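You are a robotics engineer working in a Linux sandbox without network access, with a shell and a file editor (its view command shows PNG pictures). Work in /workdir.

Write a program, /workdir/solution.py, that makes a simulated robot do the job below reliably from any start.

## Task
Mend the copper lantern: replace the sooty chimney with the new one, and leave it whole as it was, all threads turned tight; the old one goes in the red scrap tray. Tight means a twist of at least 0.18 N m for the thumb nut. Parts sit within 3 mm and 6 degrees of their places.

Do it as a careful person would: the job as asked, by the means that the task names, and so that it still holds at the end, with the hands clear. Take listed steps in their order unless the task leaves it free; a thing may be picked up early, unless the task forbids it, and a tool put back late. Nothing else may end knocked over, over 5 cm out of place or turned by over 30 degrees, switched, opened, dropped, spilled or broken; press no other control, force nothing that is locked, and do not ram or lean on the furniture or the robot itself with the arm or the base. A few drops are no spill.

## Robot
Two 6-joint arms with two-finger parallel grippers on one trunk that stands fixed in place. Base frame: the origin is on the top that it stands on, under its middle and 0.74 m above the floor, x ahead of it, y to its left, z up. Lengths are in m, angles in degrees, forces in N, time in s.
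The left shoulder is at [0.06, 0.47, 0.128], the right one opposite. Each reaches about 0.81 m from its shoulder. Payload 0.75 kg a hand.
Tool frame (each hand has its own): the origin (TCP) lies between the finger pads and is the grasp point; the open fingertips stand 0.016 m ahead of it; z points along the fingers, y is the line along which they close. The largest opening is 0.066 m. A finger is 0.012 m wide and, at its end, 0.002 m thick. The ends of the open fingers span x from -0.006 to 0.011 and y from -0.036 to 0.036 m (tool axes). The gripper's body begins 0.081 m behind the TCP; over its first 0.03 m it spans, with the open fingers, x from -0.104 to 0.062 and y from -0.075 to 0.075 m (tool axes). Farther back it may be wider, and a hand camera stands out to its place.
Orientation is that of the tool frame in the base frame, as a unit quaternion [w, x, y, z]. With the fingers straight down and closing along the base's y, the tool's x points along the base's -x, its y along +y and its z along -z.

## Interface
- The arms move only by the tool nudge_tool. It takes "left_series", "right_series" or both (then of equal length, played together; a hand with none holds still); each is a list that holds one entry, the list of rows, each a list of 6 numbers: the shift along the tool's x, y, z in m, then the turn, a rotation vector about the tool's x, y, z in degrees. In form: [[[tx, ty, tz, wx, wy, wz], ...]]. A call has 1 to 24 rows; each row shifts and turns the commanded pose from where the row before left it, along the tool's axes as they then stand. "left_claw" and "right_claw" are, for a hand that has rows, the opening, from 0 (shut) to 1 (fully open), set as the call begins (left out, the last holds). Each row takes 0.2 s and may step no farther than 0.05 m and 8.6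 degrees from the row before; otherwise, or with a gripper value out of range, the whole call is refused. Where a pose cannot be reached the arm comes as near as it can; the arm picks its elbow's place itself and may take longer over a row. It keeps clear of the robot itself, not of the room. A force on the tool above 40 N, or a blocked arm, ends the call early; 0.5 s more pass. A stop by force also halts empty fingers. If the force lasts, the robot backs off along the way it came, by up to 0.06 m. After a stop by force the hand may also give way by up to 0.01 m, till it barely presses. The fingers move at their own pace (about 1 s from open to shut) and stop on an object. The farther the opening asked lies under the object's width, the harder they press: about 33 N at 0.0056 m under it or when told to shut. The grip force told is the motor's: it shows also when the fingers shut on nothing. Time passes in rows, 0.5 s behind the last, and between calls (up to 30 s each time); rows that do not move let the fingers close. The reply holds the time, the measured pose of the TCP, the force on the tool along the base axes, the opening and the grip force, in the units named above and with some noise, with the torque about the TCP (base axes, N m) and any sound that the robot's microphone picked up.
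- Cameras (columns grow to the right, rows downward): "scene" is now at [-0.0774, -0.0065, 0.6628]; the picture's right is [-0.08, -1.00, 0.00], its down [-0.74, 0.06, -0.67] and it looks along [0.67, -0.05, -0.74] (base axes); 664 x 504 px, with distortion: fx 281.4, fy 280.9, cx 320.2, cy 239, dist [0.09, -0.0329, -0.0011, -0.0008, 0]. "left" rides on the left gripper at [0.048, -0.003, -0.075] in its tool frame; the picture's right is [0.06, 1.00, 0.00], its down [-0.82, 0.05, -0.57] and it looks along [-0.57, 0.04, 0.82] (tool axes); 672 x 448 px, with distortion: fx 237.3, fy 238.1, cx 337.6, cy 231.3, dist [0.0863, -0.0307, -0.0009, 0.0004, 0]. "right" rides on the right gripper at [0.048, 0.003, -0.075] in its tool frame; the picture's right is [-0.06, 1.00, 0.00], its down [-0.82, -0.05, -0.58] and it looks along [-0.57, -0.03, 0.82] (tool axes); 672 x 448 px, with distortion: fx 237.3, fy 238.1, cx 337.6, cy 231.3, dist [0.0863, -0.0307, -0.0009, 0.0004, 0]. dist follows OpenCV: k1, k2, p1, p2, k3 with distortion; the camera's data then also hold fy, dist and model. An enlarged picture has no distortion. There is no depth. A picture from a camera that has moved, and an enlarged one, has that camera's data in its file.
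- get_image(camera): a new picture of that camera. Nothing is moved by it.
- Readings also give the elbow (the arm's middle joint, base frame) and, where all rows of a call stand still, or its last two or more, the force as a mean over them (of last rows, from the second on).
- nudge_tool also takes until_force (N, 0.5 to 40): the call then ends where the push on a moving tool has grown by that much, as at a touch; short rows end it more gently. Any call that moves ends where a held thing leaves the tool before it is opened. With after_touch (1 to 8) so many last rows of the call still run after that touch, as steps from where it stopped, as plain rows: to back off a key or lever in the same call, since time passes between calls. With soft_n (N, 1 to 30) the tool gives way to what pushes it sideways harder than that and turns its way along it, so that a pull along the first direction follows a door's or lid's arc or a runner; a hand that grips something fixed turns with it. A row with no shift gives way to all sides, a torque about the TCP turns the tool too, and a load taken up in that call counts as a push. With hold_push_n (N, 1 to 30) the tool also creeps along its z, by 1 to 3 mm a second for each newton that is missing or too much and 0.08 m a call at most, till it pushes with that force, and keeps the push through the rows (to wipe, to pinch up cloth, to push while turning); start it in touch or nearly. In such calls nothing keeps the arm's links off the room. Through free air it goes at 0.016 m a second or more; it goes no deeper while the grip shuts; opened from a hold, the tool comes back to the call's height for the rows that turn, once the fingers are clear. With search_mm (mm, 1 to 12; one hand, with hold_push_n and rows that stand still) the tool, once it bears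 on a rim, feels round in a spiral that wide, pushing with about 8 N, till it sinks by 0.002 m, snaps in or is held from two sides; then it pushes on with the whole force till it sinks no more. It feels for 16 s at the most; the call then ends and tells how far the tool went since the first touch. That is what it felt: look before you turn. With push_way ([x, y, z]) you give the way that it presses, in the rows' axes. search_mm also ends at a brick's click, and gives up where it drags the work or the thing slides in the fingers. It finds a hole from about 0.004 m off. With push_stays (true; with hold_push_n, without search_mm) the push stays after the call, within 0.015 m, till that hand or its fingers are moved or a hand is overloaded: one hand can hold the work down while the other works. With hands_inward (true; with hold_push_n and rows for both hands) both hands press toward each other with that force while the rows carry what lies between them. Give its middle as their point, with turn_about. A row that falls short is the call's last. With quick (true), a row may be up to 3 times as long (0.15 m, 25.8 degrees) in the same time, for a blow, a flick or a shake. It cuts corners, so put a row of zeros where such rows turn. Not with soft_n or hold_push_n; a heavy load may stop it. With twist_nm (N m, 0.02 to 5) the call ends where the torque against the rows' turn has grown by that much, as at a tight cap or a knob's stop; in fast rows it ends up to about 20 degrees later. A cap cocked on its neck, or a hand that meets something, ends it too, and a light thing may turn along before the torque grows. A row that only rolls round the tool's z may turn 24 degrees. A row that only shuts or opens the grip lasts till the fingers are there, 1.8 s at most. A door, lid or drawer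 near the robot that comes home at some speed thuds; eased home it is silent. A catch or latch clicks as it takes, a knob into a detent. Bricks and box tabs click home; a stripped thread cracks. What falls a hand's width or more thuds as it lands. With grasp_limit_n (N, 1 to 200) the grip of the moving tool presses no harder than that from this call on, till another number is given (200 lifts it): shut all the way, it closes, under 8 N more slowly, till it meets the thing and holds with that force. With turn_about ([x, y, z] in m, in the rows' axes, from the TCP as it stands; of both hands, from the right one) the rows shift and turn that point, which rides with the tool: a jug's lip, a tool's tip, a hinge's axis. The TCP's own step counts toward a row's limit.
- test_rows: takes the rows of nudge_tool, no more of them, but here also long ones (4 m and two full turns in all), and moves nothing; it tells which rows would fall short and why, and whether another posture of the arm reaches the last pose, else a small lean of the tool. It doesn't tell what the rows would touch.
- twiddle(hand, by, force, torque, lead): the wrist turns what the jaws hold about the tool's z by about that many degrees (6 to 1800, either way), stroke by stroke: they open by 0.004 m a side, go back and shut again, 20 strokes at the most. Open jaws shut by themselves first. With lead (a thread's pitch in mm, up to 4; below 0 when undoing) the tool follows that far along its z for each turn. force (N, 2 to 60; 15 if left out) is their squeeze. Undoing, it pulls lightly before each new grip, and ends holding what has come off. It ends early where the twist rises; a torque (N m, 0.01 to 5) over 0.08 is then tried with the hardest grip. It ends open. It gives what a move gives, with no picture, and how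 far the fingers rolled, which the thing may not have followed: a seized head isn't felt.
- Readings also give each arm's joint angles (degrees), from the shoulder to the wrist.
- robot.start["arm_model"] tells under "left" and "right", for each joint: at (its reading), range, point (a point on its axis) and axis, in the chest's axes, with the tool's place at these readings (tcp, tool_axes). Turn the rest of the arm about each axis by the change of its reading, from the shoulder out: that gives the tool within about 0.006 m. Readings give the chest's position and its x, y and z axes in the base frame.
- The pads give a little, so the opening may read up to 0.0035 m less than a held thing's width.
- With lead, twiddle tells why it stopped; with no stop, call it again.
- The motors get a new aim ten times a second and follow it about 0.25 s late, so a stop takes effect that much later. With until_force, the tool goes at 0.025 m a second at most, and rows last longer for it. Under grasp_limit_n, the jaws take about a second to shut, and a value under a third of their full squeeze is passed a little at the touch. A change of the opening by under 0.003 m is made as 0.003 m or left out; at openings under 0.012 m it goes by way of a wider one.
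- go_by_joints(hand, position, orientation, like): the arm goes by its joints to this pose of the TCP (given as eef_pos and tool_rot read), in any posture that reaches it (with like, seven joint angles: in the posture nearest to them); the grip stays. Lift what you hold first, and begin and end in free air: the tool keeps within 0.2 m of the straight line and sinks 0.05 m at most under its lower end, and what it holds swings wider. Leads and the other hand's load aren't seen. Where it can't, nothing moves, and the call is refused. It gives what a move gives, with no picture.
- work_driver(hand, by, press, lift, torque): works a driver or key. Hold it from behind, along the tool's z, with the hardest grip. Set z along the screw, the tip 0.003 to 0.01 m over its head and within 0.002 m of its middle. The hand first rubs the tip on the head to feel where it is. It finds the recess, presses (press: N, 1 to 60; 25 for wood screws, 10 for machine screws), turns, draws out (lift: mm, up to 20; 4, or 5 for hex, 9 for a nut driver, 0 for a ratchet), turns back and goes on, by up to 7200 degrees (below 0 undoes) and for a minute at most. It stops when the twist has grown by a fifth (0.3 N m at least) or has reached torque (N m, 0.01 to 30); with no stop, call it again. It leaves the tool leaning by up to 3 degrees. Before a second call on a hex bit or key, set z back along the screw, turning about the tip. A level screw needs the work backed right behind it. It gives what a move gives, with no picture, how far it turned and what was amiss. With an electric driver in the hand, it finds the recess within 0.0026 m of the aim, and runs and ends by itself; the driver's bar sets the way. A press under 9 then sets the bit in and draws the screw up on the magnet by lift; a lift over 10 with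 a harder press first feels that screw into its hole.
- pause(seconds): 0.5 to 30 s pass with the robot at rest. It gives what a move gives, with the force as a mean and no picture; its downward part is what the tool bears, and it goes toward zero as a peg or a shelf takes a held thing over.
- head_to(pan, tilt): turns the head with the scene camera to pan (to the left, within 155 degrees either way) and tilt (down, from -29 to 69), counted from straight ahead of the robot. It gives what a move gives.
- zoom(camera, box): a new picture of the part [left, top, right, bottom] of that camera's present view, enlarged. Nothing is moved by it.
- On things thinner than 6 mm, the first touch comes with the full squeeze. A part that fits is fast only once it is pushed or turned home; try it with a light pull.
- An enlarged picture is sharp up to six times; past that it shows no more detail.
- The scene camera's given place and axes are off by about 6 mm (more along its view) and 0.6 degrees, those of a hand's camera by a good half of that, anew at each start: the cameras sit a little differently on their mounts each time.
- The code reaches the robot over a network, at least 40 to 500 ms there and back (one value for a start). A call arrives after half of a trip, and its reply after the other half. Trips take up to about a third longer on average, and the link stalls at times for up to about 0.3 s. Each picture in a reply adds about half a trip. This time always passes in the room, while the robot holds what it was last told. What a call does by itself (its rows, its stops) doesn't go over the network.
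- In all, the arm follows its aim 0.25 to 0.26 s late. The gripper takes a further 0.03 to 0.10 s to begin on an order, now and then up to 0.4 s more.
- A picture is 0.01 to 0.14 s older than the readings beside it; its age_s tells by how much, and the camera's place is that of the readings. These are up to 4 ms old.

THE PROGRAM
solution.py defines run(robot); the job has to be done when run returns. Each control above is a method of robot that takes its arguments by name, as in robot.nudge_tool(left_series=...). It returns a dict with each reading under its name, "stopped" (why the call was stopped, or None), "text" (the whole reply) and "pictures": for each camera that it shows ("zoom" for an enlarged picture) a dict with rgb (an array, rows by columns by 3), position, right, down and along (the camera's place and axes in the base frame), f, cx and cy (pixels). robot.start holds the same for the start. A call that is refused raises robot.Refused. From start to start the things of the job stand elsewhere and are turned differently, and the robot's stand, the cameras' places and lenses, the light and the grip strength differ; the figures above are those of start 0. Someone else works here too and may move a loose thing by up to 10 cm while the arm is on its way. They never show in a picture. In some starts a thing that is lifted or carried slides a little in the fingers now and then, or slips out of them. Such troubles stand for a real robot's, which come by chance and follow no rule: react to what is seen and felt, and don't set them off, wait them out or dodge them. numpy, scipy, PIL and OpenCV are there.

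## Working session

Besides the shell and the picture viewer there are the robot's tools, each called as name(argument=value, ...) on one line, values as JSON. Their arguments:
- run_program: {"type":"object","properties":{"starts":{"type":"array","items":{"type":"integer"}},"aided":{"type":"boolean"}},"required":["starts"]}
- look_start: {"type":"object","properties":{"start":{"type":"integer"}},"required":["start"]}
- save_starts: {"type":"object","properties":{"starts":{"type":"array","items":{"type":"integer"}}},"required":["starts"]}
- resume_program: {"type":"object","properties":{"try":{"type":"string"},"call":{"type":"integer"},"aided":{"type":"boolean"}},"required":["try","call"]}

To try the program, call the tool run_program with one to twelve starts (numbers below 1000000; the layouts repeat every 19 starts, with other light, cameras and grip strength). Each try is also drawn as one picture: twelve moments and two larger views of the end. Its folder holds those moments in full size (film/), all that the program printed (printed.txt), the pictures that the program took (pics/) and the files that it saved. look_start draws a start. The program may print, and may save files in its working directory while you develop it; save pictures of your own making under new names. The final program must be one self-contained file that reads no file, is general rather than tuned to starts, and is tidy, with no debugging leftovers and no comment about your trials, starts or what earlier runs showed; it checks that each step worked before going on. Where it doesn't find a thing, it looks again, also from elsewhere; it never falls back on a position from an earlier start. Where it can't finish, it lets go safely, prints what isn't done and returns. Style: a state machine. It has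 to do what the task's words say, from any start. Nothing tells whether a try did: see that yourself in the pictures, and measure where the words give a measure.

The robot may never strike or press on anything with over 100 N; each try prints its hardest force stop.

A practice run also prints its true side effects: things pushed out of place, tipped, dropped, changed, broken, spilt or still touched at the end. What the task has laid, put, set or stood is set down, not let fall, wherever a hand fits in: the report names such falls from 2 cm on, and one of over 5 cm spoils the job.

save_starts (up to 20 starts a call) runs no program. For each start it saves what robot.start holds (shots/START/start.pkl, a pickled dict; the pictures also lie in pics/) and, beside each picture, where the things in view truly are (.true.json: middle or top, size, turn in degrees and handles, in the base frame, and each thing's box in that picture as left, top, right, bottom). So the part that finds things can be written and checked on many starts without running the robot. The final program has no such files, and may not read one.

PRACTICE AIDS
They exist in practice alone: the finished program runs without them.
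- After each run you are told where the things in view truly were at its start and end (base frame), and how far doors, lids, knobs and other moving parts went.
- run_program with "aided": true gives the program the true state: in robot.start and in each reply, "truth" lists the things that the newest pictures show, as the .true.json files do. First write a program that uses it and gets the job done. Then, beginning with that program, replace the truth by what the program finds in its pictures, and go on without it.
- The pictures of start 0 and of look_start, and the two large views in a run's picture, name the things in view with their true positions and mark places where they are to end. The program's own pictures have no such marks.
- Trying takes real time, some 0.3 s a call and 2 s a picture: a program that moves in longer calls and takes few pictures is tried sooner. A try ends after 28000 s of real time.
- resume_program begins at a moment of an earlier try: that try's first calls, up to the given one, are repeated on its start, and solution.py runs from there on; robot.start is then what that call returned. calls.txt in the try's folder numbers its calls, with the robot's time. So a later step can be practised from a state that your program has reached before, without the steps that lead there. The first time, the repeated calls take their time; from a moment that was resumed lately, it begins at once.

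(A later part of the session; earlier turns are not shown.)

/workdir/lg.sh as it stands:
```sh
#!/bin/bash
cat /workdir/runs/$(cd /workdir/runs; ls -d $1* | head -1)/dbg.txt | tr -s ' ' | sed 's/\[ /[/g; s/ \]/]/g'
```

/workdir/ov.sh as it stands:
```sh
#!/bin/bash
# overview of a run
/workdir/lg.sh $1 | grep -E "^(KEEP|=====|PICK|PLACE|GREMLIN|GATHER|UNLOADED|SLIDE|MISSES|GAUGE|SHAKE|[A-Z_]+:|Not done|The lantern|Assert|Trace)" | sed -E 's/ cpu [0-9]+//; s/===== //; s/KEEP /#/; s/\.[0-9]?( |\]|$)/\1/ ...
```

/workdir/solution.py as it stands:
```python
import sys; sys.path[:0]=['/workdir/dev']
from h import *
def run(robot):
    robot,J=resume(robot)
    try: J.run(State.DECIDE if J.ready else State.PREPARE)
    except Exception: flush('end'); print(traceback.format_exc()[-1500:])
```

run_program(starts=[108,110,111,112,113,114,115,117,118,119,120,121], aided=true)

```text
start 108: the program ran to its end; ended at 1513 s after 974 calls; force stops 0; side effects: none; picture: runs/039_start108/film.png
truly, at the start (base frame, m): new chimney middle [0.266, 0.103, 0.046], turned -159.0 degrees; ribbed amber globe middle [0.255, -0.071, 0.093], turned 45.0 degrees; copper cowl middle [0.255, -0.071, 0.152], turned 45.0 degrees; brass yoke middle [0.255, -0.071, 0.189], turned 45.0 degrees; thumb nut middle [0.219, -0.106, 0.184], turned 45.0 degrees; thumb nut middle [0.29, -0.035, 0.184], turned 45.0 degrees; sooty chimney middle [0.255, -0.071, 0.084], turned 45.0 degrees; scrap top [0.417, 0.011, 0.014], turned 114.0 degrees; lantern foot middle [0.255, -0.071, 0.1], turned 45.0 degrees; red scrap tray middle [0.417, 0.011, 0.023], turned 114.0 degrees; grey work board middle [0.283, -0.099, 0.005], turned 45.0 degrees; lantern leaflet middle [0.291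, 0.389, 0.133], turned 50.0 degrees
truly, at the end (base frame, m): new chimney middle [0.256, -0.074, 0.084], turned -156.0 degrees; ribbed amber globe middle [0.257, -0.073, 0.093], turned 42.0 degrees; copper cowl middle [0.257, -0.072, 0.152], turned 42.0 degrees; brass yoke middle [0.255, -0.073, 0.189], turned 42.0 degrees; thumb nut middle [0.219, -0.107, 0.185], turned -19.0 degrees; thumb nut middle [0.293, -0.04, 0.184], turned 54.0 degrees; sooty chimney middle [0.419, -0.013, 0.05], turned 24.0 degrees; scrap top [0.417, 0.011, 0.014], turned 114.0 degrees; lantern leaflet middle [0.291, 0.389, 0.133], turned 50.0 degrees

start 110: the simulator could not run this start; take another

start 111: the program ran to its end; ended at 1657 s after 1143 calls; force stops 0; side effects: none; picture: runs/039_start111/film.png
truly, at the start (base frame, m): new chimney middle [0.4, 0.077, 0.046], turned 149.0 degrees; ribbed amber globe middle [0.255, -0.071, 0.093], turned 45.0 degrees; copper cowl middle [0.255, -0.071, 0.152], turned 45.0 degrees; brass yoke middle [0.255, -0.071, 0.189], turned 45.0 degrees; thumb nut middle [0.219, -0.106, 0.184], turned 45.0 degrees; thumb nut middle [0.29, -0.035, 0.184], turned 45.0 degrees; sooty chimney middle [0.255, -0.071, 0.084], turned 45.0 degrees; scrap top [0.481, 0.014, 0.014], turned 45.0 degrees; lantern leaflet middle [0.31, 0.404, 0.133], turned 44.0 degrees
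truly, at the end (base frame, m): new chimney middle [0.255, -0.072, 0.084], turned -160.0 degrees; ribbed amber globe middle [0.255, -0.073, 0.093], turned 49.0 degrees; copper cowl middle [0.255, -0.073, 0.152], turned 45.0 degrees; brass yoke middle [0.255, -0.072, 0.189], turned 42.0 degrees; thumb nut middle [0.292, -0.039, 0.184], turned -163.0 degrees; thumb nut middle [0.218, -0.106, 0.185], turned 111.0 degrees; sooty chimney middle [0.476, -0.006, 0.05], turned -60.0 degrees; scrap top [0.481, 0.014, 0.014], turned 45.0 degrees; lantern leaflet middle [0.31, 0.404, 0.133], turned 44.0 degrees

start 112: the program ran to its end; ended at 1418 s after 993 calls; force stops 0; side effects: none; picture: runs/039_start112/film.png
truly, at the start (base frame, m): new chimney middle [0.281, 0.088, 0.046], turned -122.0 degrees; ribbed amber globe middle [0.255, -0.071, 0.093], turned 45.0 degrees; copper cowl middle [0.255, -0.071, 0.152], turned 45.0 degrees; brass yoke middle [0.255, -0.071, 0.189], turned 45.0 degrees; thumb nut middle [0.219, -0.106, 0.184], turned 45.0 degrees; thumb nut middle [0.29, -0.035, 0.184], turned 45.0 degrees; sooty chimney middle [0.255, -0.071, 0.084], turned 45.0 degrees; scrap top [0.42, 0.028, 0.014], turned 148.0 degrees; lantern foot middle [0.255, -0.071, 0.1], turned 45.0 degrees; red scrap tray middle [0.42, 0.028, 0.023], turned 148.0 degrees; lantern leaflet middle [0.276, 0.358, 0.133], turned 39.0 degrees; grey work board middle [0.283, -0.099, 0.005], turned 45.0 degrees
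truly, at the end (base frame, m): new chimney middle [0.251, -0.068, 0.084], turned -126.0 degrees; ribbed amber globe middle [0.252, -0.069, 0.093], turned 25.0 degrees; copper cowl middle [0.251, -0.069, 0.152], turned 39.0 degrees; brass yoke middle [0.251, -0.068, 0.189], turned 38.0 degrees; thumb nut middle [0.212, -0.099, 0.185], turned -4.0 degrees; thumb nut middle [0.291, -0.038, 0.184], turned 57.0 degrees; sooty chimney middle [0.4, 0.04, 0.05], turned -39.0 degrees; scrap top [0.42, 0.028, 0.014], turned 148.0 degrees; lantern leaflet middle [0.276, 0.358, 0.133], turned 39.0 degrees

start 113: the program ran to its end; ended at 1571 s after 1096 calls; force stops 0; side effects: none; picture: runs/039_start113/film.png
truly, at the start (base frame, m): new chimney middle [0.322, 0.027, 0.046], turned 7.0 degrees; ribbed amber globe middle [0.255, -0.071, 0.093], turned 45.0 degrees; copper cowl middle [0.255, -0.071, 0.152], turned 45.0 degrees; brass yoke middle [0.255, -0.071, 0.189], turned 45.0 degrees; thumb nut middle [0.219, -0.106, 0.184], turned 45.0 degrees; thumb nut middle [0.29, -0.035, 0.184], turned 45.0 degrees; sooty chimney middle [0.255, -0.071, 0.084], turned 45.0 degrees; scrap top [0.481, 0.014, 0.014], turned 45.0 degrees; lantern leaflet middle [0.29, 0.408, 0.133], turned 48.0 degrees
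truly, at the end (base frame, m): new chimney middle [0.254, -0.071, 0.084], turned 37.0 degrees; ribbed amber globe middle [0.255, -0.072, 0.093], turned 46.0 degrees; copper cowl middle [0.256, -0.072, 0.152], turned 43.0 degrees; brass yoke middle [0.254, -0.072, 0.189], turned 44.0 degrees; thumb nut middle [0.218, -0.106, 0.184], turned -125.0 degrees; thumb nut middle [0.291, -0.037, 0.185], turned -168.0 degrees; sooty chimney middle [0.473, -0.009, 0.05], turned -54.0 degrees; scrap top [0.481, 0.014, 0.014], turned 45.0 degrees; lantern leaflet middle [0.29, 0.408, 0.133], turned 48.0 degrees

start 114: the program ran to its end; ended at 1380 s after 993 calls; force stops 0; side effects: none; picture: runs/039_start114/film.png
truly, at the start (base frame, m): new chimney middle [0.379, 0.052, 0.046], turned -1.0 degrees; ribbed amber globe middle [0.29, -0.035, 0.093], turned 45.0 degrees; copper cowl middle [0.29, -0.035, 0.152], turned 45.0 degrees; brass yoke middle [0.29, -0.035, 0.189], turned 45.0 degrees; thumb nut middle [0.255, -0.071, 0.184], turned 45.0 degrees; thumb nut middle [0.325, 0.0, 0.184], turned 45.0 degrees; sooty chimney middle [0.29, -0.035, 0.084], turned 45.0 degrees; scrap top [0.417, 0.212, 0.014], turned 143.0 degrees; lantern leaflet middle [0.328, 0.397, 0.133], turned 43.0 degrees; red scrap tray middle [0.417, 0.212, 0.023], turned 143.0 degrees; lantern foot middle [0.29, -0.035, 0.1], turned 45.0 degrees; grey work board middle [0.318, -0.064, 0.005], turned 45.0 degrees
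truly, at the end (base frame, m): new chimney middle [0.288, -0.035, 0.084], turned 41.0 degrees; ribbed amber globe middle [0.288, -0.034, 0.093], turned 48.0 degrees; copper cowl middle [0.287, -0.034, 0.152], turned 44.0 degrees; brass yoke middle [0.288, -0.034, 0.189], turned 45.0 degrees; thumb nut middle [0.253, -0.069, 0.185], turned -38.0 degrees; thumb nut middle [0.324, 0.001, 0.184], turned 52.0 degrees; sooty chimney middle [0.44, 0.191, 0.05], turned 110.0 degrees; scrap top [0.417, 0.212, 0.014], turned 143.0 degrees; lantern leaflet middle [0.328, 0.397, 0.133], turned 43.0 degrees

start 115: the program ran to its end; ended at 1326 s after 968 calls; force stops 0; side effects: none; picture: runs/039_start115/film.png
truly, at the start (base frame, m): new chimney middle [0.392, 0.112, 0.046], turned 92.0 degrees; ribbed amber globe middle [0.255, -0.071, 0.093], turned 45.0 degrees; copper cowl middle [0.255, -0.071, 0.152], turned 45.0 degrees; brass yoke middle [0.255, -0.071, 0.189], turned 45.0 degrees; thumb nut middle [0.219, -0.106, 0.184], turned 45.0 degrees; thumb nut middle [0.29, -0.035, 0.184], turned 45.0 degrees; sooty chimney middle [0.255, -0.071, 0.084], turned 45.0 degrees; scrap top [0.481, 0.014, 0.014], turned 45.0 degrees; lantern leaflet middle [0.306, 0.395, 0.133], turned 49.0 degrees
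truly, at the end (base frame, m): new chimney middle [0.255, -0.072, 0.084], turned 154.0 degrees; ribbed amber globe middle [0.255, -0.072, 0.093], turned 47.0 degrees; copper cowl middle [0.256, -0.073, 0.152], turned 47.0 degrees; brass yoke middle [0.254, -0.071, 0.189], turned 43.0 degrees; thumb nut middle [0.218, -0.106, 0.185], turned 2.0 degrees; thumb nut middle [0.291, -0.038, 0.184], turned 47.0 degrees; sooty chimney middle [0.473, -0.011, 0.05], turned 58.0 degrees; scrap top [0.481, 0.014, 0.014], turned 45.0 degrees; lantern leaflet middle [0.306, 0.395, 0.133], turned 49.0 degrees

start 117: the program ran to its end; ended at 1495 s after 908 calls; force stops 0; side effects: none; picture: runs/039_start117/film.png
truly, at the start (base frame, m): new chimney middle [0.232, 0.058, 0.046], turned 8.0 degrees; ribbed amber globe middle [0.255, -0.071, 0.093], turned 45.0 degrees; copper cowl middle [0.255, -0.071, 0.152], turned 45.0 degrees; brass yoke middle [0.255, -0.071, 0.189], turned 45.0 degrees; thumb nut middle [0.219, -0.106, 0.184], turned 45.0 degrees; thumb nut middle [0.29, -0.035, 0.184], turned 45.0 degrees; sooty chimney middle [0.255, -0.071, 0.084], turned 45.0 degrees; scrap top [0.416, 0.033, 0.014], turned 23.0 degrees; lantern foot middle [0.255, -0.071, 0.1], turned 45.0 degrees; grey work board middle [0.283, -0.099, 0.005], turned 45.0 degrees; red scrap tray middle [0.416, 0.033, 0.023], turned 23.0 degrees; lantern leaflet middle [0.313, 0.351, 0.133], turned 49.0 degrees
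truly, at the end (base frame, m): new chimney middle [0.254, -0.072, 0.084], turned -125.0 degrees; ribbed amber globe middle [0.255, -0.072, 0.093], turned 41.0 degrees; copper cowl middle [0.254, -0.072, 0.152], turned 41.0 degrees; brass yoke middle [0.254, -0.071, 0.189], turned 44.0 degrees; thumb nut middle [0.219, -0.106, 0.185], turned 0.0 degrees; thumb nut middle [0.29, -0.036, 0.184], turned 54.0 degrees; sooty chimney middle [0.4, 0.016, 0.05], turned -39.0 degrees; scrap top [0.416, 0.033, 0.014], turned 23.0 degrees; lantern leaflet middle [0.313, 0.351, 0.133], turned 49.0 degrees

start 118: the program ran to its end; ended at 1371 s after 1011 calls; force stops 0; side effects: none; picture: runs/039_start118/film.png
truly, at the start (base frame, m): new chimney middle [0.4, 0.071, 0.046], turned 49.0 degrees; ribbed amber globe middle [0.325, 0.0, 0.093], turned 45.0 degrees; copper cowl middle [0.325, 0.0, 0.152], turned 45.0 degrees; brass yoke middle [0.325, 0.0, 0.189], turned 45.0 degrees; thumb nut middle [0.29, -0.035, 0.184], turned 45.0 degrees; thumb nut middle [0.361, 0.035, 0.184], turned 45.0 degrees; sooty chimney middle [0.325, 0.0, 0.084], turned 45.0 degrees; scrap top [0.552, 0.085, 0.014], turned 45.0 degrees; lantern foot middle [0.325, 0.0, 0.1], turned 45.0 degrees; grey work board middle [0.354, -0.028, 0.005], turned 45.0 degrees; red scrap tray middle [0.552, 0.085, 0.023], turned 45.0 degrees
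truly, at the end (base frame, m): new chimney middle [0.324, -0.001, 0.084], turned 107.0 degrees; ribbed amber globe middle [0.324, 0.001, 0.093], turned 45.0 degrees; copper cowl middle [0.325, 0.001, 0.152], turned 44.0 degrees; brass yoke middle [0.324, 0.001, 0.189], turned 44.0 degrees; thumb nut middle [0.288, -0.034, 0.184], turned -22.0 degrees; thumb nut middle [0.36, 0.035, 0.184], turned 51.0 degrees; sooty chimney middle [0.55, 0.062, 0.05], turned 14.0 degrees; scrap top [0.552, 0.085, 0.014], turned 45.0 degrees; lantern leaflet middle [0.292, 0.579, 0.133], turned 113.0 degrees

start 119: the program ran to its end; ended at 1213 s after 936 calls; force stops 0; side effects: none; picture: runs/039_start119/film.png
truly, at the start (base frame, m): new chimney middle [0.332, 0.092, 0.046], turned 45.0 degrees; ribbed amber globe middle [0.255, -0.071, 0.093], turned 45.0 degrees; copper cowl middle [0.255, -0.071, 0.152], turned 45.0 degrees; brass yoke middle [0.255, -0.071, 0.189], turned 45.0 degrees; thumb nut middle [0.219, -0.106, 0.184], turned 45.0 degrees; thumb nut middle [0.29, -0.035, 0.184], turned 45.0 degrees; sooty chimney middle [0.255, -0.071, 0.084], turned 45.0 degrees; scrap top [0.392, 0.013, 0.014], turned -123.0 degrees; lantern foot middle [0.255, -0.071, 0.1], turned 45.0 degrees; red scrap tray middle [0.392, 0.013, 0.023], turned -123.0 degrees; grey work board middle [0.283, -0.099, 0.005], turned 45.0 degrees; lantern leaflet middle [0.272, 0.361, 0.133], turned 39.0 degrees
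truly, at the end (base frame, m): new chimney middle [0.255, -0.071, 0.084], turned 37.0 degrees; ribbed amber globe middle [0.255, -0.071, 0.093], turned 43.0 degrees; copper cowl middle [0.256, -0.071, 0.152], turned 49.0 degrees; brass yoke middle [0.255, -0.071, 0.189], turned 44.0 degrees; thumb nut middle [0.219, -0.106, 0.185], turned -5.0 degrees; thumb nut middle [0.291, -0.037, 0.184], turned 56.0 degrees; sooty chimney middle [0.372, 0.002, 0.05], turned 25.0 degrees; scrap top [0.392, 0.013, 0.014], turned -124.0 degrees; lantern leaflet middle [0.272, 0.361, 0.133], turned 39.0 degrees

start 120: the simulator could not run this start; take another

start 121: the program ran to its end; ended at 1348 s after 937 calls; force stops 0; side effects: none; picture: runs/039_start121/film.png
truly, at the start (base frame, m): new chimney middle [0.311, 0.081, 0.046], turned -114.0 degrees; ribbed amber globe middle [0.255, -0.071, 0.093], turned 45.0 degrees; copper cowl middle [0.255, -0.071, 0.152], turned 45.0 degrees; brass yoke middle [0.255, -0.071, 0.189], turned 45.0 degrees; thumb nut middle [0.219, -0.106, 0.184], turned 45.0 degrees; thumb nut middle [0.29, -0.035, 0.184], turned 45.0 degrees; sooty chimney middle [0.255, -0.071, 0.084], turned 45.0 degrees; scrap top [0.406, -0.004, 0.014], turned 59.0 degrees; lantern leaflet middle [0.297, 0.351, 0.133], turned 46.0 degrees; lantern foot middle [0.255, -0.071, 0.1], turned 45.0 degrees; grey work board middle [0.283, -0.099, 0.005], turned 45.0 degrees; red scrap tray middle [0.406, -0.004, 0.023], turned 59.0 degrees
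truly, at the end (base frame, m): new chimney middle [0.257, -0.074, 0.084], turned -82.0 degrees; ribbed amber globe middle [0.257, -0.073, 0.093], turned 36.0 degrees; copper cowl middle [0.257, -0.073, 0.152], turned 44.0 degrees; brass yoke middle [0.257, -0.073, 0.189], turned 42.0 degrees; thumb nut middle [0.22, -0.107, 0.185], turned -9.0 degrees; thumb nut middle [0.294, -0.04, 0.184], turned 60.0 degrees; sooty chimney middle [0.385, -0.017, 0.05], turned 128.0 degrees; scrap top [0.406, -0.004, 0.014], turned 59.0 degrees; lantern leaflet middle [0.297, 0.351, 0.133], turned 46.0 degrees
```

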